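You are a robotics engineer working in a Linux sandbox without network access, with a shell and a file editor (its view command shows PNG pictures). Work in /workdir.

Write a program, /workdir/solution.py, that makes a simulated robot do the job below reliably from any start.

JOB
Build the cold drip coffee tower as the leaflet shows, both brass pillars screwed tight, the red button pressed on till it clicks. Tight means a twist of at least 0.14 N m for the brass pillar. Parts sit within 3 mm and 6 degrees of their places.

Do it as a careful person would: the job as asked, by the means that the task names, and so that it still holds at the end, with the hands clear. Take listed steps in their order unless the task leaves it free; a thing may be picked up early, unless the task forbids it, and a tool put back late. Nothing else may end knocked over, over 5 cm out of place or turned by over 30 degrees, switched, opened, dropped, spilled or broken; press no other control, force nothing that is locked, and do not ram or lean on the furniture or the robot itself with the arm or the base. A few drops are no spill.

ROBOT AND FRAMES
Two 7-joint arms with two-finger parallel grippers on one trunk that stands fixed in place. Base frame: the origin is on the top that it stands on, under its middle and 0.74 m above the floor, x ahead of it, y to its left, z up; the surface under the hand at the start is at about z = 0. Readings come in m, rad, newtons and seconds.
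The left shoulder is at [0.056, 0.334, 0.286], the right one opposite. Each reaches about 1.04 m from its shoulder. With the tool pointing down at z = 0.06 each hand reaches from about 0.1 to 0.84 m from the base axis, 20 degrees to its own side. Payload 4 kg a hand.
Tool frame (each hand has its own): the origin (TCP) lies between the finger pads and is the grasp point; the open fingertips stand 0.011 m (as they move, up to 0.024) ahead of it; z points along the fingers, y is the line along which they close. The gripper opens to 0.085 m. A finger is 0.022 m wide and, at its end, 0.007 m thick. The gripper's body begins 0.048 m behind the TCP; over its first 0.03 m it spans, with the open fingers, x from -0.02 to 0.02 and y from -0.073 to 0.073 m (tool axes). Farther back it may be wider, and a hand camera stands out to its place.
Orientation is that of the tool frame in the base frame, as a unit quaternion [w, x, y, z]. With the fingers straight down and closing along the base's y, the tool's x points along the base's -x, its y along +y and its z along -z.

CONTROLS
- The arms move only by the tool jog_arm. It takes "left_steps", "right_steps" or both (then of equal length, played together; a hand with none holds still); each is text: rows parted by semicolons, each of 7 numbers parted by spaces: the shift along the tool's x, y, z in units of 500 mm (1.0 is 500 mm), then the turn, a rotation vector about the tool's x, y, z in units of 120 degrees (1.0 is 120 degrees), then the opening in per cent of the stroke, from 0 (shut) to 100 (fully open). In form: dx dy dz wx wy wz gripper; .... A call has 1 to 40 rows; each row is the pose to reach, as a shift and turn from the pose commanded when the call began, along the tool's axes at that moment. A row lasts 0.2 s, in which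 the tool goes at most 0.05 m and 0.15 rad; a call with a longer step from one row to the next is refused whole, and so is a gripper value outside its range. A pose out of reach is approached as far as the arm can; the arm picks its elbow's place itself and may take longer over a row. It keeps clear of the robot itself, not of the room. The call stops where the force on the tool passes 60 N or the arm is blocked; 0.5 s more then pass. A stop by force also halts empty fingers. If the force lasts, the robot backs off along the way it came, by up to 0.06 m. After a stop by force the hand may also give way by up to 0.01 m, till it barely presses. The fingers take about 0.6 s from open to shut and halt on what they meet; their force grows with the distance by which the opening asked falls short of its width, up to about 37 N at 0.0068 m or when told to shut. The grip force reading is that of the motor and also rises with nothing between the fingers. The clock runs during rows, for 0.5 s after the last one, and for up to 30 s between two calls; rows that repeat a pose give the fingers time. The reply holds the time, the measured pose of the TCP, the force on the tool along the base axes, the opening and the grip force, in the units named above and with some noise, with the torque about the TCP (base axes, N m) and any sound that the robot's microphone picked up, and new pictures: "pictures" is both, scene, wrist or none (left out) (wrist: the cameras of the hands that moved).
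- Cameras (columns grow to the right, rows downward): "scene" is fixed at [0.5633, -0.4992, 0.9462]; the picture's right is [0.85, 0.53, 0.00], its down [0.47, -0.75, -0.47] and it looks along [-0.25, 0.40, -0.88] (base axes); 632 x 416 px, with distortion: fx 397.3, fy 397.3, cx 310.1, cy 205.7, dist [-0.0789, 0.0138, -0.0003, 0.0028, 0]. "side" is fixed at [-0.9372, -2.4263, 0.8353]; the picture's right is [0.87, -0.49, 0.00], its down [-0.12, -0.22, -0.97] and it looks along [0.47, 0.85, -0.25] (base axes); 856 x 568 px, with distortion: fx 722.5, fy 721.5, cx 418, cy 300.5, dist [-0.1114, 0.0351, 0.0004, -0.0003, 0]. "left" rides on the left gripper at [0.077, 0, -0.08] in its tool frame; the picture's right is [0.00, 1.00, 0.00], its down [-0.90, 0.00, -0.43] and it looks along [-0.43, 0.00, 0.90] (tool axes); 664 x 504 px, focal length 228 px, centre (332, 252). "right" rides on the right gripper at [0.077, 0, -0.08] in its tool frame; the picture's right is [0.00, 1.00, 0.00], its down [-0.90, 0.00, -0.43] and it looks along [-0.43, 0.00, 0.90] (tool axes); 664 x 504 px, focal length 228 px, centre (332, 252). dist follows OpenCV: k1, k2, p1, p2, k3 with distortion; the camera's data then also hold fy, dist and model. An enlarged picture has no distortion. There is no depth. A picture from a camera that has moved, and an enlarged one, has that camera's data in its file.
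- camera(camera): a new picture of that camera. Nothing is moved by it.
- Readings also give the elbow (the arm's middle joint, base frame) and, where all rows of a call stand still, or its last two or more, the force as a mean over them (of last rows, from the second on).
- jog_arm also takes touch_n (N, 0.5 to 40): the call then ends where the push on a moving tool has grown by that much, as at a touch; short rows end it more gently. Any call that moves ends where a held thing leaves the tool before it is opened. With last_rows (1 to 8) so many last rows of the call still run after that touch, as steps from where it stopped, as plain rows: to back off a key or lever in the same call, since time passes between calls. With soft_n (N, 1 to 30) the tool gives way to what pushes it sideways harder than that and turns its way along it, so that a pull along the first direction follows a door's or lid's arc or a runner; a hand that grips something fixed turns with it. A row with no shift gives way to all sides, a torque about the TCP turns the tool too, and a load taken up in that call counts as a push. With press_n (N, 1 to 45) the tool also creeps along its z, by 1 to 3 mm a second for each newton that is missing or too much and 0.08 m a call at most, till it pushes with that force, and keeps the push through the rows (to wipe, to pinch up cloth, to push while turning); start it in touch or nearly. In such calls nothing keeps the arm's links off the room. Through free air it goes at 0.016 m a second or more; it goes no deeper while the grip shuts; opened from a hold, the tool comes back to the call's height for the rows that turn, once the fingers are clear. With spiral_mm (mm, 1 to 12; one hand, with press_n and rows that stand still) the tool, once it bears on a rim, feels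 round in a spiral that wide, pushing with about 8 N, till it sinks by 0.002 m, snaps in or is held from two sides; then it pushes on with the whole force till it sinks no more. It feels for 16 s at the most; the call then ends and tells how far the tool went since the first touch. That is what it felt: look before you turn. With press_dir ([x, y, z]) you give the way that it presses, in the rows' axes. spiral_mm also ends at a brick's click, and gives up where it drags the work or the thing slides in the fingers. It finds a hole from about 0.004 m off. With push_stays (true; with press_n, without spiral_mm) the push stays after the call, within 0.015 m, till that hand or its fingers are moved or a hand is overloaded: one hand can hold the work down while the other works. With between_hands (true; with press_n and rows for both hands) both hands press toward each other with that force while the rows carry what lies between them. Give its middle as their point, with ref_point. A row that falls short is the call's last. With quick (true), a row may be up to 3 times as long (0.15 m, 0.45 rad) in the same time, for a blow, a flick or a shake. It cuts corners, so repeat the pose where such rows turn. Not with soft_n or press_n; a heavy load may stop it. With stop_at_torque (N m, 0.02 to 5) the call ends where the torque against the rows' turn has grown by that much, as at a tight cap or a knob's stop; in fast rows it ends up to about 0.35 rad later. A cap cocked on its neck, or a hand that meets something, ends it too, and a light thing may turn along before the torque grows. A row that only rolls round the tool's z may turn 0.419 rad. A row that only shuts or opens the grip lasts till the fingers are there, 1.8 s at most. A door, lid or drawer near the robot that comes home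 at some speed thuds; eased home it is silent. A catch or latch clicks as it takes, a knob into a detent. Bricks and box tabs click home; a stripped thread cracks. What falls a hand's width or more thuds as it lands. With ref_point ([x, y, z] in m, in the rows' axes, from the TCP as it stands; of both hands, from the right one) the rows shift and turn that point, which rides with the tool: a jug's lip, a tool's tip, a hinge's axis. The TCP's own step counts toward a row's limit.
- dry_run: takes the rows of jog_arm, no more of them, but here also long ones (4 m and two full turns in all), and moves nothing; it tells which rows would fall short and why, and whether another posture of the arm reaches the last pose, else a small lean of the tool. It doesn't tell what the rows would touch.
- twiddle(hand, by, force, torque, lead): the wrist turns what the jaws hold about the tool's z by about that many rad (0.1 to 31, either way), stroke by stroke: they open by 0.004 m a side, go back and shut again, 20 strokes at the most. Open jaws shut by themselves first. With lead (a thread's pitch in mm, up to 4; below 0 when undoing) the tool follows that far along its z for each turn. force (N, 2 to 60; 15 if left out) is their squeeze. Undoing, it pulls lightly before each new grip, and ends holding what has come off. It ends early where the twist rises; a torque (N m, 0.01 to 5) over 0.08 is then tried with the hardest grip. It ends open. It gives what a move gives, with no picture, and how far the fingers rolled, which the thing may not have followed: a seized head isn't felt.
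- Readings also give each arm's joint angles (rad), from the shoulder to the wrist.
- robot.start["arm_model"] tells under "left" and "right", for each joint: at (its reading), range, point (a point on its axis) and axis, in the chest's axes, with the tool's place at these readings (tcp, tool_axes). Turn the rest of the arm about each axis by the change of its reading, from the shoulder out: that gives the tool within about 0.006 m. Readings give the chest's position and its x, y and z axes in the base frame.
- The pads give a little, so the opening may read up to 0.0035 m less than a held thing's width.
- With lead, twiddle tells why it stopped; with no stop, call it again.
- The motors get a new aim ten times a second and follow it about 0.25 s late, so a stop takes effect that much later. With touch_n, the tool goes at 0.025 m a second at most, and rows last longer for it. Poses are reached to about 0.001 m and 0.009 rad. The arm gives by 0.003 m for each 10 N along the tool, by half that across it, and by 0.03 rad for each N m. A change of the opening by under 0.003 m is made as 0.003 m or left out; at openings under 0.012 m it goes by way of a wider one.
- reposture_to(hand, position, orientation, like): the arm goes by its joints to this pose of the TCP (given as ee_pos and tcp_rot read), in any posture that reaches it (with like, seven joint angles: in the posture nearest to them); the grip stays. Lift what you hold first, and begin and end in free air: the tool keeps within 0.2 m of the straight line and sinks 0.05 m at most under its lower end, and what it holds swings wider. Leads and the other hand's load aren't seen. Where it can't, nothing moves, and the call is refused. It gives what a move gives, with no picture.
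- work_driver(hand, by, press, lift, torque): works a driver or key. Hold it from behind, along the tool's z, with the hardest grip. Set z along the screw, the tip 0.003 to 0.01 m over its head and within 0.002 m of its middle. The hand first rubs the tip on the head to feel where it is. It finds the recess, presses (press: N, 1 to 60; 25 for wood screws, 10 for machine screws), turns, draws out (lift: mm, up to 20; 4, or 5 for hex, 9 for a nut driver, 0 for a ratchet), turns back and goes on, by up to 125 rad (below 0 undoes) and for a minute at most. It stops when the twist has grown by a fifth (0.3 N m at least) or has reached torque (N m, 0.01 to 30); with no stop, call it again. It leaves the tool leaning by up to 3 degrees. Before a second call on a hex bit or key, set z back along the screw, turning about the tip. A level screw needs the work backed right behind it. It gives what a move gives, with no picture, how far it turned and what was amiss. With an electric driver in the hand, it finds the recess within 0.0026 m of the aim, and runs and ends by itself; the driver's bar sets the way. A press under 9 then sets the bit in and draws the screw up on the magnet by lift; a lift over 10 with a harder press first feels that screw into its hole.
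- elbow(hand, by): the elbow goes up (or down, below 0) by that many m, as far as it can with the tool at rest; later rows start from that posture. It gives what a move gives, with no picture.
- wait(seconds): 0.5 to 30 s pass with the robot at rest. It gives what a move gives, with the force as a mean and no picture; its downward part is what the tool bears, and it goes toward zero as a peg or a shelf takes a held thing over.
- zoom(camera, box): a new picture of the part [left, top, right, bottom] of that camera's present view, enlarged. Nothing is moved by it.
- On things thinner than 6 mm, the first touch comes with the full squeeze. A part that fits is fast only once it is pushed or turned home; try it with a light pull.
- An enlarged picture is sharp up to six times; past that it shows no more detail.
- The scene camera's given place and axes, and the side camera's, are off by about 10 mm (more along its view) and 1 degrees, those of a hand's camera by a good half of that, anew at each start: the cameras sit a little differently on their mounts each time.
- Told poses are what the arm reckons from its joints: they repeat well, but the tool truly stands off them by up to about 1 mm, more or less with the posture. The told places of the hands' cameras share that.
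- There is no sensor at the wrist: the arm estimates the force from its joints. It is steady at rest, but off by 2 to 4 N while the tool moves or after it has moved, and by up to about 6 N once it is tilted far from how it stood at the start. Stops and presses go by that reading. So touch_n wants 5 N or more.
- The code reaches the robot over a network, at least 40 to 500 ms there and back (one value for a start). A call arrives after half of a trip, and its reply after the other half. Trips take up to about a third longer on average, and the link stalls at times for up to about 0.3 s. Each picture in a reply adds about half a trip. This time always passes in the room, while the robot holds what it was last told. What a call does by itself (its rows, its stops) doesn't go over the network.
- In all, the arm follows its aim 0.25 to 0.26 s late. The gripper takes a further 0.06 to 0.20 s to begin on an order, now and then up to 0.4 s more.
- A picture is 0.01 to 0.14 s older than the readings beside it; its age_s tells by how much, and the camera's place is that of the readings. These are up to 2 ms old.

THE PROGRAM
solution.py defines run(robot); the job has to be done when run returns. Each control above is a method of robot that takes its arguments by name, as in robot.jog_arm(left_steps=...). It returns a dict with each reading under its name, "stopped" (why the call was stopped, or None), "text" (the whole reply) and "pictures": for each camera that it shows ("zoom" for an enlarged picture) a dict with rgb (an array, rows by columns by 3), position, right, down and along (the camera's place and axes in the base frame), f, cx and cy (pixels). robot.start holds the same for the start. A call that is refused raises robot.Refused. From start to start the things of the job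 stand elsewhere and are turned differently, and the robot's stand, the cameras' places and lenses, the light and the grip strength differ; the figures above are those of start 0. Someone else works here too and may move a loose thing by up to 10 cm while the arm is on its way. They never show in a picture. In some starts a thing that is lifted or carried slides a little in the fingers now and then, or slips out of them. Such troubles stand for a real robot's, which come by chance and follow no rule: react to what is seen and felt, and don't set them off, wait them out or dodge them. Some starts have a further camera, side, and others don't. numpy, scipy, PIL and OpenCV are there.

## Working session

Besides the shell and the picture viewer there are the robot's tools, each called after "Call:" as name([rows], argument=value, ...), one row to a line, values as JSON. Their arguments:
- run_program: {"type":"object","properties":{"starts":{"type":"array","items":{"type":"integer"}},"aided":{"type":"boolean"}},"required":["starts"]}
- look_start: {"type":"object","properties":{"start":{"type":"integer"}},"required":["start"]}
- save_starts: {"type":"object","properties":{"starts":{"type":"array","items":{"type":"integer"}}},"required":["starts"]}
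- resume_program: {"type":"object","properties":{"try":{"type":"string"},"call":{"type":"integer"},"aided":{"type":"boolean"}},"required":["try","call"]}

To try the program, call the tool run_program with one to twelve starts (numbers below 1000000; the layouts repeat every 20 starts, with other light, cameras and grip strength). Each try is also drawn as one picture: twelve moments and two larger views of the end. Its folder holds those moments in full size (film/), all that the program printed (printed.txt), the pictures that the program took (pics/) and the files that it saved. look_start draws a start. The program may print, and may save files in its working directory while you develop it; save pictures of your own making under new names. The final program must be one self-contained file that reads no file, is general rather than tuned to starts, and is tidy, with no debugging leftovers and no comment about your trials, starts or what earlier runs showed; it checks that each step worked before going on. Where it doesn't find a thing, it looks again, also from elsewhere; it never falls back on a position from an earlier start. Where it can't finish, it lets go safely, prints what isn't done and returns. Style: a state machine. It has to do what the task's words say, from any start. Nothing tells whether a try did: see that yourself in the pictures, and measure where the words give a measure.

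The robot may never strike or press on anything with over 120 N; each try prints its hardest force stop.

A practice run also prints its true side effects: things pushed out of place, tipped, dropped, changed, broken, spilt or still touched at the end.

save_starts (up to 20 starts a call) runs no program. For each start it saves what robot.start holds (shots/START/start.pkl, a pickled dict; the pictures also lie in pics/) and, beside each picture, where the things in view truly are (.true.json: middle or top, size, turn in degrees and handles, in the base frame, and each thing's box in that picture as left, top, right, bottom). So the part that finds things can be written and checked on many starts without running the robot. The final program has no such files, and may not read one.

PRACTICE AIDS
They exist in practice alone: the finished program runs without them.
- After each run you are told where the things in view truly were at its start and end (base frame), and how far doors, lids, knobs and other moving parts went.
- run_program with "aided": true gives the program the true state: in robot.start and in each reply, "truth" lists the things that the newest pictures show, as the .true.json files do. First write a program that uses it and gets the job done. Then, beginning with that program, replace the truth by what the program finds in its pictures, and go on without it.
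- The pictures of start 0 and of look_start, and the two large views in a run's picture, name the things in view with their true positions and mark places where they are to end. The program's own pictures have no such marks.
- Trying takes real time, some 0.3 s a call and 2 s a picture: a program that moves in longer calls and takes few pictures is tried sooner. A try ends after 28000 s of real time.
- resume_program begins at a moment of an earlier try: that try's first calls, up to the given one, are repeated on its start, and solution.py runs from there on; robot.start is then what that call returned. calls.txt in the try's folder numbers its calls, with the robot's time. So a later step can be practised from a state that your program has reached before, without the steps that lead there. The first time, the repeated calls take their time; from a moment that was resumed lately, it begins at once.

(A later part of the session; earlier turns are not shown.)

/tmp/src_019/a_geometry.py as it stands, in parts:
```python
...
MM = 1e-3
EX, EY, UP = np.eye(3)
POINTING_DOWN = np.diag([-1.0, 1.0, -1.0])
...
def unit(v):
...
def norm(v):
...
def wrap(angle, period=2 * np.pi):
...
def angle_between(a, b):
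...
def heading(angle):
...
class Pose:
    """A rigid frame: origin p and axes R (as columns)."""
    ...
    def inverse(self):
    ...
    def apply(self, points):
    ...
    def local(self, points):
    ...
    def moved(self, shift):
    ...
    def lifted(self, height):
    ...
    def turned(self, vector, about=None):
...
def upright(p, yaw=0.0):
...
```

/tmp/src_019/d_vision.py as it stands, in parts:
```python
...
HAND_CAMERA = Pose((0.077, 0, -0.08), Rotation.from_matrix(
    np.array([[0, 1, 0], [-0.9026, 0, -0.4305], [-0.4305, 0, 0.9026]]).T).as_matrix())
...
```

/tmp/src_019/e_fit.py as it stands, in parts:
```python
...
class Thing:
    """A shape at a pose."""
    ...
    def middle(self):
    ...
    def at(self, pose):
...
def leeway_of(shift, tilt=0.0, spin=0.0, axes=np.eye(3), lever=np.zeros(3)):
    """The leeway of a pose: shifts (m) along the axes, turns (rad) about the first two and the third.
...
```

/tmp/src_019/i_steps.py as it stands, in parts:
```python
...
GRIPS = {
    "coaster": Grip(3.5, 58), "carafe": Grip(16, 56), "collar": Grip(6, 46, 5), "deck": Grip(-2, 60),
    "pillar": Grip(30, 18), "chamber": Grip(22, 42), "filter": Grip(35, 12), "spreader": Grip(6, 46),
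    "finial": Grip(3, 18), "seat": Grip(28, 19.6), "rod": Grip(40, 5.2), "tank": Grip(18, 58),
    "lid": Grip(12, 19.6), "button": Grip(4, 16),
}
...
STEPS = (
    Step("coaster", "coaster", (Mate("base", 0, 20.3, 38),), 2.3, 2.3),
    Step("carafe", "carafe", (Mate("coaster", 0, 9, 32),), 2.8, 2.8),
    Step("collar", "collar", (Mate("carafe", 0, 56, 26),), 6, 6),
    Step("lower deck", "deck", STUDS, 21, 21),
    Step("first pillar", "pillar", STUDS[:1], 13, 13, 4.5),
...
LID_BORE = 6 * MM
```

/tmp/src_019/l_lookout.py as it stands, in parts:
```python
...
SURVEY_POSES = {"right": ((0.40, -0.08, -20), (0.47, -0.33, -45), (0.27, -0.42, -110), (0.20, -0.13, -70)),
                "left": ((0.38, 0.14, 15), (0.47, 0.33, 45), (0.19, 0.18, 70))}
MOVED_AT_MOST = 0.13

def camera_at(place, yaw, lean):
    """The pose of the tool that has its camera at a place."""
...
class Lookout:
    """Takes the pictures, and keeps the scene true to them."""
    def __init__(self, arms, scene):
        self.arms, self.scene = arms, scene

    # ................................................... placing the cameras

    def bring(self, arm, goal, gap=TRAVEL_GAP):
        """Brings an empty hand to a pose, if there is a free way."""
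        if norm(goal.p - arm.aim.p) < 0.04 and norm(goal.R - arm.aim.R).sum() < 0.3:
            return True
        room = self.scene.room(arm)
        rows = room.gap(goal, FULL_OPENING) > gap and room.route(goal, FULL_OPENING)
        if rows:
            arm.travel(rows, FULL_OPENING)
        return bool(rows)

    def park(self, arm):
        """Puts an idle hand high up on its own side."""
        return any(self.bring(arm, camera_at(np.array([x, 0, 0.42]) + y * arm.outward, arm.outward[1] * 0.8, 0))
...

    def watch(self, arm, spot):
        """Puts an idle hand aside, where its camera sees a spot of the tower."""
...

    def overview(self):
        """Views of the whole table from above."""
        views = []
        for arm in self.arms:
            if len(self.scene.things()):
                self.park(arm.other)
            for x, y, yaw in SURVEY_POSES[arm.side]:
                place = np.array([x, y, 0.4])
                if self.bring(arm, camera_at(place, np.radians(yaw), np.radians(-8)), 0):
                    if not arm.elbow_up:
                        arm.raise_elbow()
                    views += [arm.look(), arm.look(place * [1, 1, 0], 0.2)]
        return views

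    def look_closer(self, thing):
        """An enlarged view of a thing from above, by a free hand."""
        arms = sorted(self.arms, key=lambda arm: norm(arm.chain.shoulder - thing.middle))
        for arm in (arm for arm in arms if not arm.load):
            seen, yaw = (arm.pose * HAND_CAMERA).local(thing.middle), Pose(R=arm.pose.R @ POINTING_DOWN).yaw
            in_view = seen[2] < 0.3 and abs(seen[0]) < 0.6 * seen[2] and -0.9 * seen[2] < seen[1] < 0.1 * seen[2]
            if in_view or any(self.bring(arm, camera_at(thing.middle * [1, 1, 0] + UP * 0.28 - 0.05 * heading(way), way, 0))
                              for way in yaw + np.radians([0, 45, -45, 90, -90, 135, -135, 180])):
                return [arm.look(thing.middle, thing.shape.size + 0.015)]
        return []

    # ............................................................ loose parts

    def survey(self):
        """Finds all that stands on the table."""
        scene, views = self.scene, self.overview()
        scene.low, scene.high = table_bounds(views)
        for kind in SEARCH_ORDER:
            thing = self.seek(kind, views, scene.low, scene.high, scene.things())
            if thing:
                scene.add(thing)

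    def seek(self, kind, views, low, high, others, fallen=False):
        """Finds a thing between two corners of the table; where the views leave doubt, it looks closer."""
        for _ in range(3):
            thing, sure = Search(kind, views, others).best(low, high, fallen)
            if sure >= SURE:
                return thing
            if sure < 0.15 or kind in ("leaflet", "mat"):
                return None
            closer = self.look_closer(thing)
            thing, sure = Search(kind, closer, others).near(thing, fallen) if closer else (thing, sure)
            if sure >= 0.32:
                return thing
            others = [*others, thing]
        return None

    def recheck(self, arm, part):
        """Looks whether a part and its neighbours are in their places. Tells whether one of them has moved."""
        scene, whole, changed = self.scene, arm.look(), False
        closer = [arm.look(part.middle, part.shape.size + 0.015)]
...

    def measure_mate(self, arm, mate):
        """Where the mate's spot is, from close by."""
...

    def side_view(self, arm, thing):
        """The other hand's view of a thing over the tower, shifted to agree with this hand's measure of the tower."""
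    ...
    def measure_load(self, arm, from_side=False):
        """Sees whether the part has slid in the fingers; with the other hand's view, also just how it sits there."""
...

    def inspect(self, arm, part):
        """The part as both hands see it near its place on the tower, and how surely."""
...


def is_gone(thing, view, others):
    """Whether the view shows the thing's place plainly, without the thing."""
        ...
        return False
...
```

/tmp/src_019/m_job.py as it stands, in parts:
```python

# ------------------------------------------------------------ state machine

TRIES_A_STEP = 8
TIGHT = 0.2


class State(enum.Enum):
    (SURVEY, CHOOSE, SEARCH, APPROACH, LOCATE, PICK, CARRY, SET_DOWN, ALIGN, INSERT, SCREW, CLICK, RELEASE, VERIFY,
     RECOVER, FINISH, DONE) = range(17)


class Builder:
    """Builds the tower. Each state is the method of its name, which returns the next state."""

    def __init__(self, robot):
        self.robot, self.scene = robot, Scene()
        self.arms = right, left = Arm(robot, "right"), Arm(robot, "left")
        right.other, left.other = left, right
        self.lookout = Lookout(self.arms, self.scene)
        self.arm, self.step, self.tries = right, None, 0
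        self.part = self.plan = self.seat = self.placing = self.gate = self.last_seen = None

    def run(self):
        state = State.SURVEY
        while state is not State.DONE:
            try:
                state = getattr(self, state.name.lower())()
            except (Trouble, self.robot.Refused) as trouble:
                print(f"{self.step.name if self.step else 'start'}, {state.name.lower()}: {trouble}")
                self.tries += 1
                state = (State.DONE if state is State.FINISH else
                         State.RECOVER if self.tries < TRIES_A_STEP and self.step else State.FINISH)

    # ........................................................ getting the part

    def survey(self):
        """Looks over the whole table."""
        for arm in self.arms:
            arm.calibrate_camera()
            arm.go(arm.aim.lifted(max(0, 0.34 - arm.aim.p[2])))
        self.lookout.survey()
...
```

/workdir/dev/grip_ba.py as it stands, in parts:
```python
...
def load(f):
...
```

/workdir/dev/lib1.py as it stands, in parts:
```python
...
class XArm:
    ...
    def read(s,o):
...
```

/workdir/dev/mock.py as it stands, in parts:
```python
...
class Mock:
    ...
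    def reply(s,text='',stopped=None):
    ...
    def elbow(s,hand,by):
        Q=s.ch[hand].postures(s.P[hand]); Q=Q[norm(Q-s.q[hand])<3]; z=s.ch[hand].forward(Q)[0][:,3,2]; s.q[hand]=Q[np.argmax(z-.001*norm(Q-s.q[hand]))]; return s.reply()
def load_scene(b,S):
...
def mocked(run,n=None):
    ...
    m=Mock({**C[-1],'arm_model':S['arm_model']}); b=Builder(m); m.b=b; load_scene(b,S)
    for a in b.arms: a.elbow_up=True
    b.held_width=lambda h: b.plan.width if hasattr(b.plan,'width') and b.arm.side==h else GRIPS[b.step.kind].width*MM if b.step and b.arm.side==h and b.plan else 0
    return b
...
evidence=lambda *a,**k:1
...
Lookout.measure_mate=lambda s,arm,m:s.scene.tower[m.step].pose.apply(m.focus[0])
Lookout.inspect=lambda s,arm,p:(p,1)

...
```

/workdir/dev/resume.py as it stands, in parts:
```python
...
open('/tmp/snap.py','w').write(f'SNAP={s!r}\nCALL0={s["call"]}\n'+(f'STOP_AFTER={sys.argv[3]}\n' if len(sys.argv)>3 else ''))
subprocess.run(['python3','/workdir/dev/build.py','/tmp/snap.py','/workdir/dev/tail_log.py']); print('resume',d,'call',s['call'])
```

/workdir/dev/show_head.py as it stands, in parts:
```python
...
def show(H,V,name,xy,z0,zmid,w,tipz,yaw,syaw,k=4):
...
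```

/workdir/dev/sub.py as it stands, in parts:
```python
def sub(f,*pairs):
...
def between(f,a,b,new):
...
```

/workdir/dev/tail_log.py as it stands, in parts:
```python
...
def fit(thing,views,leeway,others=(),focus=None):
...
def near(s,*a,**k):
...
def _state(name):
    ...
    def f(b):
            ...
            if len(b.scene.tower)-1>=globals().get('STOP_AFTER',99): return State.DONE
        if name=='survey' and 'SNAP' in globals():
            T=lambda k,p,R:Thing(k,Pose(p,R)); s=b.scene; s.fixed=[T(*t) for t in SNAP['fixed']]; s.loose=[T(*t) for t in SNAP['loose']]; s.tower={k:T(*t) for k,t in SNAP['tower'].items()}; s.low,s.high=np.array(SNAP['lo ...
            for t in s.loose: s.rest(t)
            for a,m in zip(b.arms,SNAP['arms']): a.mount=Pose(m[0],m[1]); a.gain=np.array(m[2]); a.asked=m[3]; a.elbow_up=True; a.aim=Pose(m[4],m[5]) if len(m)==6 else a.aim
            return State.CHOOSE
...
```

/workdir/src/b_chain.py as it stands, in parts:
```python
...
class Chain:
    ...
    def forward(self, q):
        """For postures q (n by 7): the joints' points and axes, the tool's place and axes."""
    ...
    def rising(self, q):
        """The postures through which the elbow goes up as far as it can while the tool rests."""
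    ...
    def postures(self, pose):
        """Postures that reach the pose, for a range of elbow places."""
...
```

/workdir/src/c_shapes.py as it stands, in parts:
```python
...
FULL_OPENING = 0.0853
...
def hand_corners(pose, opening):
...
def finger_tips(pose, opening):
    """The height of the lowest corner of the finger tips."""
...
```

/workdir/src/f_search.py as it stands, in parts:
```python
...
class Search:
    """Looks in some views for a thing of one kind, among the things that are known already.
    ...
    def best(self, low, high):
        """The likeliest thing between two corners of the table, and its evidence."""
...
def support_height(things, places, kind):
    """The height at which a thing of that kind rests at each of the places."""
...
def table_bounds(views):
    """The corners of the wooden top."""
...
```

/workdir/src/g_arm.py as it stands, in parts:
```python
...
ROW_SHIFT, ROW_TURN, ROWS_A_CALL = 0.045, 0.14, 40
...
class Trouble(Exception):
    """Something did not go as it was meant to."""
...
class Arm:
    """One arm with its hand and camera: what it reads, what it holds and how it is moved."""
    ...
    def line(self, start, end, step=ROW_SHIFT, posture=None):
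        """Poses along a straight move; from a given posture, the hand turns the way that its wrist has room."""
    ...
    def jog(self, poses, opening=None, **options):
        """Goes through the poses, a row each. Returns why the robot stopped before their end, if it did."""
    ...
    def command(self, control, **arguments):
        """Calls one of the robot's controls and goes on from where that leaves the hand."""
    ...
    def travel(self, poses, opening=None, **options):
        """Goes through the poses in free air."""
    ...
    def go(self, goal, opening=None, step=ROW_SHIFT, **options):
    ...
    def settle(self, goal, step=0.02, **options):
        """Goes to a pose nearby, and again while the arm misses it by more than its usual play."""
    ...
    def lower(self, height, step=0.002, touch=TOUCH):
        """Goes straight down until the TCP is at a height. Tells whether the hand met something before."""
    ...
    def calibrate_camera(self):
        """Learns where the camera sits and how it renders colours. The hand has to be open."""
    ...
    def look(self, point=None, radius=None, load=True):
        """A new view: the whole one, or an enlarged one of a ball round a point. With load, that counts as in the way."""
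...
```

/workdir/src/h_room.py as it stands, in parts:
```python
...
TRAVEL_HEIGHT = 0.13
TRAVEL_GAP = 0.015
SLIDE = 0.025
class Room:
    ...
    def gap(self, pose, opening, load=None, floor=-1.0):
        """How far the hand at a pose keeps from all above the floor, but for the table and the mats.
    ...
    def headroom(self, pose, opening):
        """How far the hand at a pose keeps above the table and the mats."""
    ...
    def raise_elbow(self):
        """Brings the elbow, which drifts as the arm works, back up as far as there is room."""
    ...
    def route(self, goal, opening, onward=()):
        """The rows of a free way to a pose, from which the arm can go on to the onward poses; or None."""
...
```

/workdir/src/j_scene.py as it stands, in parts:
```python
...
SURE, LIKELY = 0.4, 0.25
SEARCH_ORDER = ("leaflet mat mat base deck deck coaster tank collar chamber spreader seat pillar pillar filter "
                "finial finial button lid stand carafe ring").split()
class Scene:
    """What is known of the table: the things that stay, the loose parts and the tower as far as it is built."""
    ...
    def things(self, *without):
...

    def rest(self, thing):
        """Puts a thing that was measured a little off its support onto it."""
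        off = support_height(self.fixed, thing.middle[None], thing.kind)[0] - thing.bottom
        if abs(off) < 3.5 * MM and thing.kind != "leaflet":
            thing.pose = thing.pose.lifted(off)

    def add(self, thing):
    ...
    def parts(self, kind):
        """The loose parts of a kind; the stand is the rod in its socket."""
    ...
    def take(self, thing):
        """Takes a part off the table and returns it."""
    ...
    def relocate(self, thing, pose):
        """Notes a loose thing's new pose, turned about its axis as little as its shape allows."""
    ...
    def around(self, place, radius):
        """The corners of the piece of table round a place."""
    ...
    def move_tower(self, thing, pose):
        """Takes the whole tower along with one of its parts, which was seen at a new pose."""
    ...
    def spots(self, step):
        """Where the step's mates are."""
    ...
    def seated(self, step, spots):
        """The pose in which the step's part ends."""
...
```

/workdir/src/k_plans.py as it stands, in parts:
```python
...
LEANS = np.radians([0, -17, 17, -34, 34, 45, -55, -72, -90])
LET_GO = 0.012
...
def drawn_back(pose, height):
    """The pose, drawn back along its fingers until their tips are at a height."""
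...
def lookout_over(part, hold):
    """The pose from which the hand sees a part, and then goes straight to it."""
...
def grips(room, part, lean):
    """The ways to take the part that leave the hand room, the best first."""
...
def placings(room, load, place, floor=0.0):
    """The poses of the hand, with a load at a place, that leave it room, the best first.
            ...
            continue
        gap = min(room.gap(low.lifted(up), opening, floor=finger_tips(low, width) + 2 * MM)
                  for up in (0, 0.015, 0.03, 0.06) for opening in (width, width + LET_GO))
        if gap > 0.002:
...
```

```bash
cd /workdir; cat > /tmp/e2.py <<'E'
exec(open('/workdir/dev/sub.py').read())
sub('src/k_plans.py','''        gap = min(room.gap(low.lifted(up), opening, floor=finger_tips(low, width) + 2 * MM)
''','''        gap = min(room.gap(low.lifted(up), opening, floor=hand_corners(low, width)[:, 2].min() + 2 * MM)
''')
between('src/l_lookout.py','    def bring','    def park','''    def bring(self, arm, goal, gap=TRAVEL_GAP):
        """Brings an empty hand to a pose, if there is a free way."""
        room = self.scene.room(arm)
        if norm(goal.p - arm.aim.p) > 0.04 or norm(goal.R - arm.aim.R).sum() > 0.3:
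            rows = room.gap(goal, FULL_OPENING) > gap and room.route(goal, FULL_OPENING)
            if not rows:
                return False
            arm.travel(rows, FULL_OPENING)
        room.raise_elbow()
        return True

''')
sub('src/l_lookout.py','''        self.arms, self.scene = arms, scene
''','''        self.arms, self.scene = arms, scene
        self.changes = itertools.cycle(SURVEY_CHANGES)
''','''MOVED_AT_MOST =''','''SURVEY_CHANGES = (0, 0, 0), (0.05, 0.06, 35), (-0.03, -0.05, -30)
MOVED_AT_MOST =''')
between('src/l_lookout.py','    def overview','    def look_closer','''    def overview(self):
        """Views of the whole table from above, each time from other places."""
        views, change = [], np.array(next(self.changes))
        for arm in self.arms:
            if self.scene.things():
                self.park(arm.other)
            for x, y, yaw in SURVEY_POSES[arm.side] + change * [1, arm.outward[1], arm.outward[1]]:
                place = np.array([x, y, 0.4])
                if self.bring(arm, camera_at(place, np.radians(yaw), np.radians(-8)), 0):
                    views += [arm.look(), arm.look(place * [1, 1, 0], 0.2)]
        return views

''')
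between('src/l_lookout.py','    def look_closer','    def measure_mate','''    def look_closer(self, thing):
        """An enlarged view of a thing from above, by a free hand."""
        arms = sorted(self.arms, key=lambda arm: norm(arm.chain.shoulder - thing.middle))
        for arm in (arm for arm in arms if not arm.load):
            seen = (arm.pose * HAND_CAMERA).local(thing.middle)
            in_view = seen[2] < 0.3 and abs(seen[0]) < 0.6 * seen[2] and -0.9 * seen[2] < seen[1] < 0.1 * seen[2]
            if in_view or self.hover(arm, thing.middle, (0, 45, -45, 90, -90, 135, -135, 180)):
                return [arm.look(thing.middle, thing.shape.size + 0.015)]
        return []

    def hover(self, arm, spot, turns):
        """Puts an empty hand's camera over a spot, after the first of the turns (degrees) that leaves it room."""
        yaw = Pose(R=arm.pose.R @ POINTING_DOWN).yaw
        return any(self.bring(arm, camera_at(spot + UP * height - 0.05 * heading(way), way, 0))
                   for height in (0.26, 0.34) for way in yaw + np.radians(turns))

    # ............................................................ loose parts

    def survey(self):
        """Finds what stands on the table and isn't known yet. Returns the kinds that are still missing."""
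        scene, views, missing = self.scene, self.overview(), list(SEARCH_ORDER)
        if not scene.things():
            scene.low, scene.high = table_bounds(views)
        for thing in scene.things():
            missing.remove(thing.kind)
        for kind in tuple(missing):
            thing = self.seek(kind, views, scene.low, scene.high, scene.things())
            if thing:
                scene.add(thing)
                missing.remove(kind)
        return missing

    def seek(self, kind, views, low, high, others, **how):
        """Finds a thing between two corners of the table; where the views leave doubt, it looks closer."""
        for _ in range(3):
            thing, sure = Search(kind, views, others, **how).best(low, high)
            if sure >= SURE:
                return thing
            if sure < 0.15 or kind in ("leaflet", "mat"):
                return None
            closer = self.look_closer(thing)
            thing, sure = Search(kind, closer, others, **how).near(thing) if closer else (thing, sure)
            if sure >= 0.32:
                return thing
            others = [*others, thing]
        return None

    def recheck(self, arm, part):
        """Looks whether a part and its neighbours are in their places. Tells whether one of them has moved."""
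        scene, whole, changed = self.scene, arm.look(), False
        closer = [arm.look(part.middle, part.shape.size + 0.015)]
        fallen = part.pose.tilt > 0.5 or scene.off_support(part)
        seen, sure = Search(part.kind, closer, scene.things(part), fallen, fallen and part.bottom).near(part)
        missing = [part] if sure < LIKELY else []
        if not missing:
            changed = norm(seen.middle - part.middle) > 0.008 or angle_between(seen.pose.axis, part.pose.axis) > 0.1
            scene.relocate(part, seen.pose)
        missing += [thing for thing in (*scene.loose, scene.platform) if thing is not part
                    and norm(thing.middle - part.middle) < 0.22 and is_gone(thing, whole, scene.things(thing))]
        for thing in missing:
            if thing is scene.platform:
                changed |= self.track_tower(arm)
                continue
            seen = self.seek(thing.kind, [whole], *scene.around(thing.middle, MOVED_AT_MOST), scene.things(thing))
            if seen:
                changed |= thing is part or norm(seen.middle - thing.middle) > 0.008
                scene.relocate(thing, seen.pose)
            elif thing is part:
                scene.loose.remove(part)
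                scene.lost_at = part.middle
                raise Trouble("it is no longer where it was")
        return changed

    def find_anew(self, kind):
        """Looks for a lost part: round the place where it was lost, on the tower's boards, then all over the table."""
        scene, place = self.scene, self.scene.lost_at
        scene.lost_at = None
        if place is not None:
            below = Thing("deck", upright(place * [1, 1, 0]))
            self.look_closer(below)
            views = [arm.look(*zoom) for arm in self.arms for zoom in ((), (below.middle, 0.12))]
            areas = [(*scene.around(place, 0.16), None)]
            areas += [(*scene.around(board.middle, 0.08), board.pose.p[2] + 2 * board.shape.bodies[0].half[2])
                      for board in scene.boards if norm((board.middle - place)[:2]) < 0.15]
            for low, high, level in areas:
                thing = self.seek(kind, views, low, high, scene.things(), fallen=True, level=level)
                if thing:
                    return thing
        views = self.overview()
        if kind == "rod" and not any(thing.kind == "socket" for thing in scene.fixed):
            kind = "stand"
        return self.seek(kind, views, scene.low, scene.high, scene.things(), fallen=True)

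    # .............................................................. the tower

    def track_tower(self, arm):
        """Brings the tower's known place up to date. Tells whether it has moved much."""
        scene, platform = self.scene, self.scene.platform
        others = scene.things(platform)
        views = [arm.look(platform.middle, 0.1)]
        seen = fit(platform, views, leeway_of([0.003, 0.003, 0.001], 0, 0.04), others)
        if evidence(seen, views, others) > 0.15:
            scene.move_tower(platform, seen.pose)
            return False
        search = Search(platform.kind, [each.look() for each in self.arms], [*scene.fixed, *scene.loose],
                        level=platform.pose.p[2])
        seen, sure = search.best(*scene.around(platform.middle, MOVED_AT_MOST))
        if sure < LIKELY:
            raise Trouble("the tower is not to be seen")
        scene.move_tower(platform, seen.pose.turned(UP * np.pi * (seen.pose.R[:, 0] @ platform.pose.R[:, 0] < 0)))
        return True

''')
between('src/l_lookout.py','    def inspect','def is_gone','''    def inspect(self, arm, part, widely):
        """The part as both hands see it at its place on the tower, or widely round that, and how surely."""
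        views, others = [arm.look(part.middle, part.shape.size + 0.012), self.side_view(arm, part)], self.scene.things()
        spin = 0.02 * (not part.shape.round)
        found = [fit(part, views, leeway_of([0.0015, 0.0015, 0.003], 0.04, spin), others)]
        found += [fit(part.at(part.pose.lifted(up)), views, leeway_of(0.004, 0.12, 3 * spin), others)
                  for up in (0.003, 0.01, 0.02) if widely]
        return max(((seen, evidence(seen, views, others)) for seen in found), key=lambda each: each[1])


''')
sub('src/j_scene.py','''    def rest(self, thing):
        """Puts a thing that was measured a little off its support onto it."""
        off = support_height(self.fixed, thing.middle[None], thing.kind)[0] - thing.bottom
        if abs(off) < 3.5 * MM and thing.kind != "leaflet":
            thing.pose = thing.pose.lifted(off)
''','''    def off_support(self, thing):
        """Whether a thing rests on something other than what its kind usually has under it."""
        return abs(support_height(self.fixed, thing.middle[None], thing.kind)[0] - thing.bottom) > 3.5 * MM

    def rest(self, thing):
        """Puts a thing that was measured a little off the table, a mat or its bars onto them."""
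        if thing.pose.tilt < 0.04:
            thing.pose = upright(thing.pose.p, thing.pose.yaw)
        for kind in (thing.kind, "any"):
            off = support_height(self.fixed, thing.middle[None], kind)[0] - thing.bottom
            if abs(off) < 3.5 * MM and thing.kind in GRIPS:
                thing.pose = thing.pose.lifted(off)
''')
open('/workdir/src/m_job.py','w').write('''

# ------------------------------------------------------------ state machine

TRIES_A_STEP = 14
TIGHT = 0.2


class State(enum.Enum):
    (CALIBRATE, SURVEY, CHOOSE, SEARCH, APPROACH, LOCATE, PICK, CARRY, SET_DOWN, ALIGN, INSERT, SCREW, CLICK, RELEASE,
     VERIFY, RECOVER, FINISH, DONE) = range(18)


FASTENING = {"pillar": State.SCREW, "button": State.CLICK}


class Builder:
    """Builds the tower. Each state is the method of its name, which returns the next state."""

    def __init__(self, robot):
        self.robot, self.scene = robot, Scene()
        self.arms = right, left = Arm(robot, "right"), Arm(robot, "left")
        right.other, left.other = left, right
        self.lookout = Lookout(self.arms, self.scene)
        self.arm, self.step, self.tries, self.fastened = right, None, 0, False
        self.part = self.plan = self.seat = self.placing = self.gate = None

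    def run(self):
        """Goes from state to state. Each going back counts as a try of the step in hand."""
        state = State.CALIBRATE
        while state is not State.DONE:
            try:
                following = getattr(self, state.name.lower())()
            except (Trouble, self.robot.Refused) as trouble:
                print(f"{self.step.name if self.step else 'start'}, {state.name.lower()}: {trouble}")
                following = State.DONE if state is State.FINISH else State.RECOVER if self.step else state
            self.tries += following.value <= state.value
            state = State.FINISH if self.tries > TRIES_A_STEP and following is not State.DONE else following

    # ........................................................ getting the part

    def calibrate(self):
        """Learns the hands' cameras and lifts the hands clear of all."""
        for arm in self.arms:
            arm.calibrate_camera()
            arm.go(arm.aim.lifted(max(0, 0.34 - arm.aim.p[2])))
        return State.SURVEY

    def survey(self):
        """Looks over the whole table, and once more from elsewhere if something doesn't show."""
        missing = self.lookout.survey()
        if "base" in missing:
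            self.tries += 4
            raise Trouble("the base is not to be seen")
        return State.SURVEY if set(missing) - {"leaflet", "ring"} and not self.tries else State.CHOOSE

    def choose(self):
        """Takes up the leaflet's next step."""
        scene = self.scene
        step = next((step for step in STEPS if step.name not in scene.tower), None)
        if step is None:
            return State.FINISH
        if step is not self.step:
            self.step, self.tries, self.fastened = step, 0, False
        self.seat = scene.seated(step, scene.spots(step))
        if scene.lost_at is not None or not scene.parts(step.kind):
            return State.SEARCH
        self.part = min(scene.parts(step.kind), key=lambda part: norm(part.middle - self.seat.p))
        return State.APPROACH

    def search(self):
        """Looks for the part, whose place is not known."""
        thing = self.lookout.find_anew(self.step.kind)
        if not thing:
            self.tries += 3
            raise Trouble("it is nowhere to be seen")
        self.scene.add(thing)
        self.part = self.scene.loose[-1]
        return State.APPROACH

    def approach(self):
        """Chooses the arm and the grip, best one that can also put the part in place, and brings the hand over it."""
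        scene, part = self.scene, self.part
        arms = self.arms[::-1] if part.middle[1] > scene.tower["base"].pose.p[1] else self.arms
        for arm in arms:
            scene.room(arm).raise_elbow()
        for direct, lean, arm in itertools.product((True, False), LEANS, arms):
            room = scene.room(arm, part, alone=True)
            plans = grips(room, part, lean)
            if plans and direct:
                plans = placings(room, Thing(self.step.kind, plans[0].hold.inverse()), self.seat, self.lowest_tips())
            if plans and (self.reach_over(arm, lean, watched=True) or self.reach_over(arm, lean, watched=False)):
                return State.LOCATE
        self.tries += 3
        raise Trouble("neither hand can get at it")

    def locate(self):
        """Looks from close by where the part and its neighbours are now."""
        return State.APPROACH if self.lookout.recheck(self.arm, self.part) else State.PICK

    def pick(self):
        """Closes the fingers on the part and lifts it, unless it only waits to be fastened."""
        arm, part, grip = self.arm, self.part, GRIPS[self.part.kind]
        arm.go(drawn_back(part.pose * self.plan.hold, part.top + 0.012))
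        self.lookout.measure_part(arm, part)
        grasp = part.pose * self.plan.hold
        grasp = grasp.lifted(max(0, MM - self.scene.room(arm).headroom(grasp, grip.width * MM)))
        arm.settle(drawn_back(grasp, part.top + 0.008))
        if arm.jog(arm.line(arm.aim, grasp, 0.005), touch_n=12):
            if norm(arm.pose.p - grasp.p) > 0.004:
                raise Trouble("the fingers met something on their way")
            arm.go(arm.aim.lifted(0.002))
        arm.grip((grip.width - grip.squeeze) * MM)
        if not -4.5 < arm.opening / MM - grip.width < 2 or not arm.holding:
            raise Trouble(f"the fingers closed to {arm.opening / MM:.0f} mm, not on it")
        held = arm.pose.inverse() * part.pose
        self.part = self.scene.take(part)
        arm.load = self.part.at(held.moved(-EY * held.apply(UP * grip.tips * MM)[1]))
        if part.kind in FASTENING and norm(part.pose.p - self.seat.p) < 0.01 and part.pose.tilt < 0.15:
            arm.lower(arm.aim.p[2] - 0.003)
            return FASTENING[part.kind]
        arm.go(arm.aim.lifted(0.04), step=0.015)
        return State.CARRY

    # ..................................................... putting it in place

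    def carry(self):
        """Brings the part over the tower, a little aside so that the camera sees where it is to go."""
        arm, lookout = self.arm, self.lookout
        lookout.measure_load(arm)
        self.seat = self.scene.seated(self.step, self.scene.spots(self.step))
        rows = self.way_to_tower() or lookout.park(arm.other) and self.way_to_tower()
        if not rows:
            return State.SET_DOWN
        arm.travel(rows)
        lookout.watch(arm.other, np.mean(self.scene.spots(self.step), axis=0))
        return State.ALIGN

    def set_down(self):
        """Stands the part on a free place of the table, or else puts it back, to take it anew."""
        arm, room = self.arm, self.scene.room(self.arm)
        places = [upright(place) for place in free_places(self.scene, arm, arm.held) if self.part.kind != "rod"]
        for place in (*places, self.part.pose):
            for hand in placings(room, arm.load, place):
                rows = room.route(hand.lifted(0.02 + SLIDE), arm.opening, [hand])
                if rows:
                    place = hand * arm.load.pose
                    arm.travel(rows)
                    self.lookout.measure_load(arm)
                    hand = place * arm.load.pose.inverse()
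                    arm.settle(hand.lifted(arm.aim.p[2] - hand.p[2]))
                    arm.lower(hand.p[2] - 0.003)
                    self.scene.add(self.part.at(place))
                    self.let_go(TRAVEL_HEIGHT)
                    return State.CHOOSE
        raise Trouble("the hand finds no way to put it down")

    def align(self):
        """Measures the mates, brings the part just over them and measures how it sits in the fingers."""
        arm, step, lookout = self.arm, self.step, self.lookout
        lookout.measure_load(arm)
        if lookout.track_tower(arm):
            return State.CARRY
        self.seat = self.scene.seated(step, [lookout.measure_mate(arm, mate) for mate in step.mates])
        self.gate = self.seat.lifted(step.guided * MM)
        if step.gate:
            self.gate = Pose(lookout.measure_mate(arm, step.gate) - UP * LID_BORE, self.seat.R)
        hover = self.hand_for(self.gate).lifted(0.008)
        arm.settle(hover.lifted(max(0, arm.aim.p[2] - hover.p[2])), ROW_SHIFT)
        if arm.lower(hover.p[2], 0.005):
            arm.go(arm.aim.lifted(0.008))
        lookout.measure_load(arm, from_side=True)
        return State.INSERT

    def insert(self):
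        """Lowers the part into its place until it bears, and feels for the way in where it bears too soon."""
        arm, step = self.arm, self.step
        arm.settle(self.hand_for(self.gate).lifted(0.003), touch_n=12)
        arm.heard = ""
        if step.gate:
            self.feed(self.hand_for(self.gate).p[2] - 0.008, 0)
            arm.settle(self.hand_for(self.seat).lifted((step.guided + 3) * MM), 0.003)
        end = self.hand_for(self.seat).lifted(step.short * MM)
        lacking = self.lowest_tips() - finger_tips(end, arm.opening)
        slid = max(0, arm.load.pose.inverse().p[2] - self.plan.hold.p[2])
        if lacking < 0:
            self.feed(end.p[2], min(0.004 + slid, -lacking))
        elif arm.lower(end.p[2] + lacking):
            raise Trouble("it met the chamber's rim")
        return FASTENING.get(step.kind, State.RELEASE)

    def screw(self):
        """Turns the pillar down its stud until it is tight. A leaning hand can't, and takes it anew."""
        arm = self.arm
        arm.load = None
        for _ in range(5 if angle_between(arm.pose.axis, -UP) < 0.12 else 0):
            stop = arm.command(self.robot.twiddle, hand=arm.side, by=31, force=20, torque=TIGHT, lead=1.5)
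            arm.asked, self.fastened = arm.opening, "torque asked" in (stop or "")
            if self.fastened or arm.pose.p[2] < (self.seat * self.plan.hold).p[2] - 0.006:
                break
        return State.RELEASE

    def click(self):
        """Presses the button onto the rod until it has snapped on."""
        for push in (12, 22, 32):
            if "snap" not in self.arm.heard:
                self.arm.lower(self.arm.aim.p[2] - 0.006 - 0.0003 * push, touch=push)
        self.fastened |= "snap" in self.arm.heard
        return State.RELEASE

    def release(self):
        """Opens the fingers and draws the hand up and away."""
        self.let_go(max(self.scene.top, self.part.at(self.seat).top) + 0.02)
        return State.VERIFY

    def verify(self):
        """Sees whether the part sits where it should; in doubt, again from another side."""
        arm, part = self.arm, self.part.at(self.seat)
        arm.grip(FULL_OPENING)
        for widely in (False, True):
            if widely:
                self.lookout.hover(arm, part.middle, (60, -60, 120, -120, 0))
            seen, sure = self.lookout.inspect(arm, part, widely)
            if sure > 0.15 and sits(seen, part) and self.fastened == (part.kind in FASTENING):
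                self.scene.tower[self.step.name] = part.at(settled(seen, part))
                return State.CHOOSE
        if sure > 0.2:
            self.scene.loose.append(seen)
        else:
            self.scene.lost_at = part.middle
        raise Trouble("it isn't firmly in its place yet")

    # ....................................................... mishaps, the end

    def recover(self):
        """Draws the hand back, with the part if it still has it."""
        arm = self.arm
        if arm.load and arm.holding:
            arm.go(arm.aim.lifted(np.clip(self.scene.top + 0.04 - arm.held.bottom, 0, 0.05)), step=0.01)
            return State.CARRY
        if arm.load and norm((arm.held.pose.p - self.seat.p)[:2]) < 0.015:
            return State.RELEASE
        if arm.load:
            self.scene.lost_at, arm.load = arm.held.middle, None
        arm.grip(max(arm.opening, GRIPS[self.step.kind].width * MM + LET_GO))
        arm.go(drawn_back(arm.aim, TRAVEL_HEIGHT))
        return State.CHOOSE

    def finish(self):
        """Tells what is left undone, puts down what a hand still holds and clears the hands."""
        left = [step.name for step in STEPS if step.name not in self.scene.tower]
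        print("Not done: " + ", ".join(left) if left else "The tower is built.")
        if self.arm.load:
            try:
                self.set_down()
            except Trouble:
                self.arm.lower(0.025, 0.005)
                self.let_go(TRAVEL_HEIGHT)
        for arm in self.arms:
            self.lookout.park(arm)
        return State.DONE

    # ................................................................ helpers

    def reach_over(self, arm, lean, watched):
        """Brings the hand over the part, if a way is free once the other hand watches the tower or is parked."""
        scene, part = self.scene, self.part
        if watched:
            self.lookout.watch(arm.other, np.mean(scene.spots(self.step), axis=0))
        else:
            self.lookout.park(arm.other)
        room = scene.room(arm)
        for plan in grips(scene.room(arm, part), part, lean):
            rows = room.route(lookout_over(part, plan.hold), plan.opening, [part.pose * plan.hold])
            if rows:
                self.arm, self.plan = arm, plan
                arm.travel(rows, plan.opening)
                return True
        return False

    def way_to_tower(self):
        """Chooses how the hand is to stand at the part's place. Returns the rows that lead near it, if any do."""
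        arm, room = self.arm, self.scene.room(self.arm)
        for hand in placings(room, arm.load, self.seat, self.lowest_tips()):
            over = hand.lifted(self.scene.top + 0.01 + SLIDE - min(self.seat.p[2], hand_corners(hand, 0)[:, 2].min()))
            ahead, beside = unit(np.cross(over.R[:, 1], UP)), over.R[:, 1]
            plain = self.part.shape.round and over.R[2, 0] < 0.85
            for aside in [0.06 * ahead] if plain else [0.03 * ahead + s * beside for s in (0.06, -0.06)]:
                peek = over.moved(aside)
                rows = room.gap(peek, arm.opening, arm.load) > 0.008 and room.route(peek, arm.opening, [over, hand])
                if rows:
                    self.placing = hand * arm.load.pose
                    return rows
        return None

    def hand_for(self, place):
        """The pose of the hand that has its load at a place, turned about its axis as was planned."""
        spin = wrap(self.placing.yaw - place.yaw)
        if not self.part.shape.round:
            spin = np.pi * round(spin / np.pi)
        return place.turned(UP * spin) * self.arm.load.pose.inverse()

    def lowest_tips(self):
        """How low the finger tips may go: they don't fit into the chamber with the filter."""
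        return self.scene.tower["chamber"].top + 1.5 * MM if self.step.kind == "filter" else 0.0

    def feed(self, height, beyond):
        """Lowers the hand to a height, or up to so much farther until its load bears."""
        arm = self.arm
        for _ in range(2):
            if not arm.lower(height - beyond) or arm.pose.p[2] < height + 1.5 * MM:
                return
            arm.jog([arm.aim] * 3, press_n=10, spiral_mm=3, press_dir=[float(x) for x in -arm.aim.R[2]])
            if arm.pose.p[2] < height + 1.5 * MM:
                return
        raise Trouble(f"it stays {(arm.pose.p[2] - height) / MM:.0f} mm above its place")

    def let_go(self, height):
        """Opens the fingers a little and lifts the hand until all of it is above a height."""
        arm = self.arm
        arm.load = None
        arm.grip(GRIPS[self.step.kind].width * MM + LET_GO)
        arm.go(arm.aim.lifted(max(0, height - hand_corners(arm.aim, arm.opening)[:, 2].min())), step=0.02)


def sits(seen, meant):
    """Whether a part is seen in the place that is meant for it."""
    off = seen.middle - meant.middle
    play = 0.005 if seen.kind == "rod" else 0.0027
    return norm(off[:2]) < 0.003 and -0.005 < off[2] < play and seen.pose.tilt < 0.09


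def settled(seen, meant):
    """The pose to note for a part in its place: as it is seen where it has play, else as it is meant."""
    if seen.kind in ("pillar", "finial"):
        return meant.pose
    return Pose([*seen.pose.p[:2], meant.pose.p[2]], seen.pose.R if seen.kind == "rod" else meant.pose.R)


def run(robot):
    Builder(robot).run()
''')
sub('src/l_lookout.py','''    def find_anew(self, kind):''','''    def measure_part(self, arm, part):
        """Measures a loose part from just before the fingers."""
        views, others = [arm.look(part.middle, part.shape.size + 0.005)], self.scene.things(part)
        leeway = leeway_of([0.002, 0.002, 0.0007], 0.02 * (part.pose.tilt > 0.01), 0.02 * (not part.shape.round))
        seen = fit(part, views, leeway, others)
        if evidence(seen, views, others) < LIKELY:
            raise Trouble("it is not under the hand")
        part.pose = seen.pose

    def find_anew(self, kind):''')
sub('dev/tail_log.py',"if name=='survey' and 'SNAP' in globals():","if name=='calibrate' and 'SNAP' in globals():","a.asked=m[3]; a.elbow_up=True;","a.asked=m[3];")
sub('dev/mock.py','''    for a in b.arms: a.elbow_up=True
''','''    b.calibrate=lambda:State.CHOOSE
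''','Lookout.inspect=lambda s,arm,p:(p,1)','Lookout.inspect=lambda s,arm,p,w:(p,1)\nLookout.measure_part=lambda *a:None',
'''        Q=s.ch[hand].postures(s.P[hand]); Q=Q[norm(Q-s.q[hand])<3]; z=s.ch[hand].forward(Q)[0][:,3,2]; s.q[hand]=Q[np.argmax(z-.001*norm(Q-s.q[hand]))]; return s.reply()''',
'''        Q=s.ch[hand].rising(s.q[hand]); z=s.ch[hand].forward(Q)[0][:,3,2]; s.q[hand]=Q[np.argmin(abs(z-z[0]-by))]; s.elbows=getattr(s,'elbows',0)+1; return s.reply()''')
E
python3 /tmp/e2.py; cat > /tmp/t.py <<'E'
exec(open('/workdir/dev/mock.py').read())
b=mocked('019_start2',0); b.run(); print(b.robot.rows,b.robot.elbows)
E
time python3 /tmp/t.py
```

```text
  approach coaster right yaw -10 lean 0 -> LOCATE [2.5s]
  carry coaster right yaw -30 lean 0 -> ALIGN [0.5s]
  approach carafe left yaw 100 lean 0 -> LOCATE [1.8s]
  carry carafe left yaw 160 lean 0 -> ALIGN [0.5s]
  approach collar right yaw 120 lean 0 -> LOCATE [1.3s]
  carry collar right yaw -150 lean 0 -> ALIGN [0.4s]
  approach lower deck right yaw -89 lean 17 -> LOCATE [0.2s]
  carry lower deck right yaw -179 lean 17 -> ALIGN [0.1s]
  approach first pillar left yaw -130 lean 0 -> LOCATE [1.7s]
  carry first pillar left yaw 160 lean 0 -> ALIGN [0.4s]
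  approach second pillar left yaw -140 lean 0 -> LOCATE [1.5s]
  carry second pillar left yaw 180 lean 0 -> ALIGN [0.4s]
  approach chamber right yaw 170 lean 0 -> LOCATE [2.3s]
  carry chamber right yaw -150 lean 0 -> ALIGN [0.4s]
  approach filter right yaw 180 lean 0 -> LOCATE [1.8s]
  carry filter right yaw -130 lean 0 -> ALIGN [0.4s]
  approach spreader right yaw -170 lean 0 -> LOCATE [1.3s]
  carry spreader right yaw -130 lean 0 -> ALIGN [0.4s]
  approach upper deck left yaw -89 lean 0 -> LOCATE [0.2s]
  carry upper deck left yaw -179 lean 0 -> ALIGN [0.1s]
  approach first finial right yaw 140 lean 0 -> LOCATE [1.3s]
  carry first finial right yaw 160 lean 0 -> ALIGN [0.4s]
  approach second finial right yaw 150 lean 17 -> LOCATE [3.2s]
  carry second finial right yaw 150 lean 17 -> SET_DOWN [1.8s]
second finial, set_down: the hand finds no way to put it down
  recover second finial right yaw 150 lean 17 -> CARRY [0.0s]
  carry second finial right yaw 150 lean 17 -> SET_DOWN [1.7s]
second finial, set_down: the hand finds no way to put it down
  recover second finial right yaw 150 lean 17 -> CARRY [0.0s]
  carry second finial right yaw 150 lean 17 -> SET_DOWN [2.0s]
  set_down second finial right yaw 130 lean 17 -> CHOOSE [0.7s]
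  approach second finial left yaw 80 lean 0 -> LOCATE [2.5s]
  carry second finial left yaw 50 lean 0 -> ALIGN [0.3s]
  approach seat left yaw 30 lean 0 -> LOCATE [1.7s]
  carry seat left yaw 40 lean 0 -> ALIGN [0.4s]
  approach rod right yaw 90 lean 0 -> LOCATE [1.8s]
  carry rod right yaw 90 lean 0 -> SET_DOWN [5.7s]
  set_down rod right yaw 90 lean 0 -> CHOOSE [0.3s]
  approach rod right yaw 90 lean 0 -> LOCATE [1.6s]
  carry rod right yaw 90 lean 0 -> SET_DOWN [5.8s]
  set_down rod right yaw 90 lean 0 -> CHOOSE [0.3s]
  approach rod right yaw 90 lean 0 -> LOCATE [1.5s]
  carry rod right yaw 160 lean 0 -> ALIGN [0.3s]
  approach tank left yaw 100 lean 17 -> LOCATE [1.9s]
  carry tank left yaw 100 lean 17 -> SET_DOWN [8.0s]
tank, set_down: the hand finds no way to put it down
  recover tank left yaw 100 lean 17 -> CARRY [0.0s]
  carry tank left yaw 130 lean 17 -> ALIGN [0.3s]
  approach lid right yaw 111 lean 11 -> LOCATE [1.7s]
  carry lid right yaw 111 lean 11 -> SET_DOWN [2.6s]
  set_down lid right yaw 131 lean 11 -> CHOOSE [9.0s]
  approach lid right yaw 141 lean 11 -> LOCATE [1.3s]
  carry lid right yaw -139 lean 0 -> ALIGN [0.7s]
  approach button right yaw 70 lean 17 -> LOCATE [8.9s]
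  carry button right yaw -150 lean 17 -> ALIGN [0.3s]
The tower is built.
2101 9
real	2m19.569s
user	2m18.361s
sys	0m0.744s
```

```bash
cd /workdir; cat dev/build.py; python3 dev/build.py dev/tail_log.py; echo 'STOP_AFTER=0' >> solution.py; python3 -c "import solution"; rm -f log.txt
```

```text
"""build.py [tail.py]: concatenates src (+ a dev tail) into solution.py"""
import sys,glob
s=''.join(open(f).read() for f in sorted(glob.glob('/workdir/src/*.py')))
for t in sys.argv[1:]: s+='\n\n'+open(t).read()
open('/workdir/solution.py','w').write(s)
compile(s,'solution.py','exec'); print(len(s.splitlines()),'lines')
2215 lines
```

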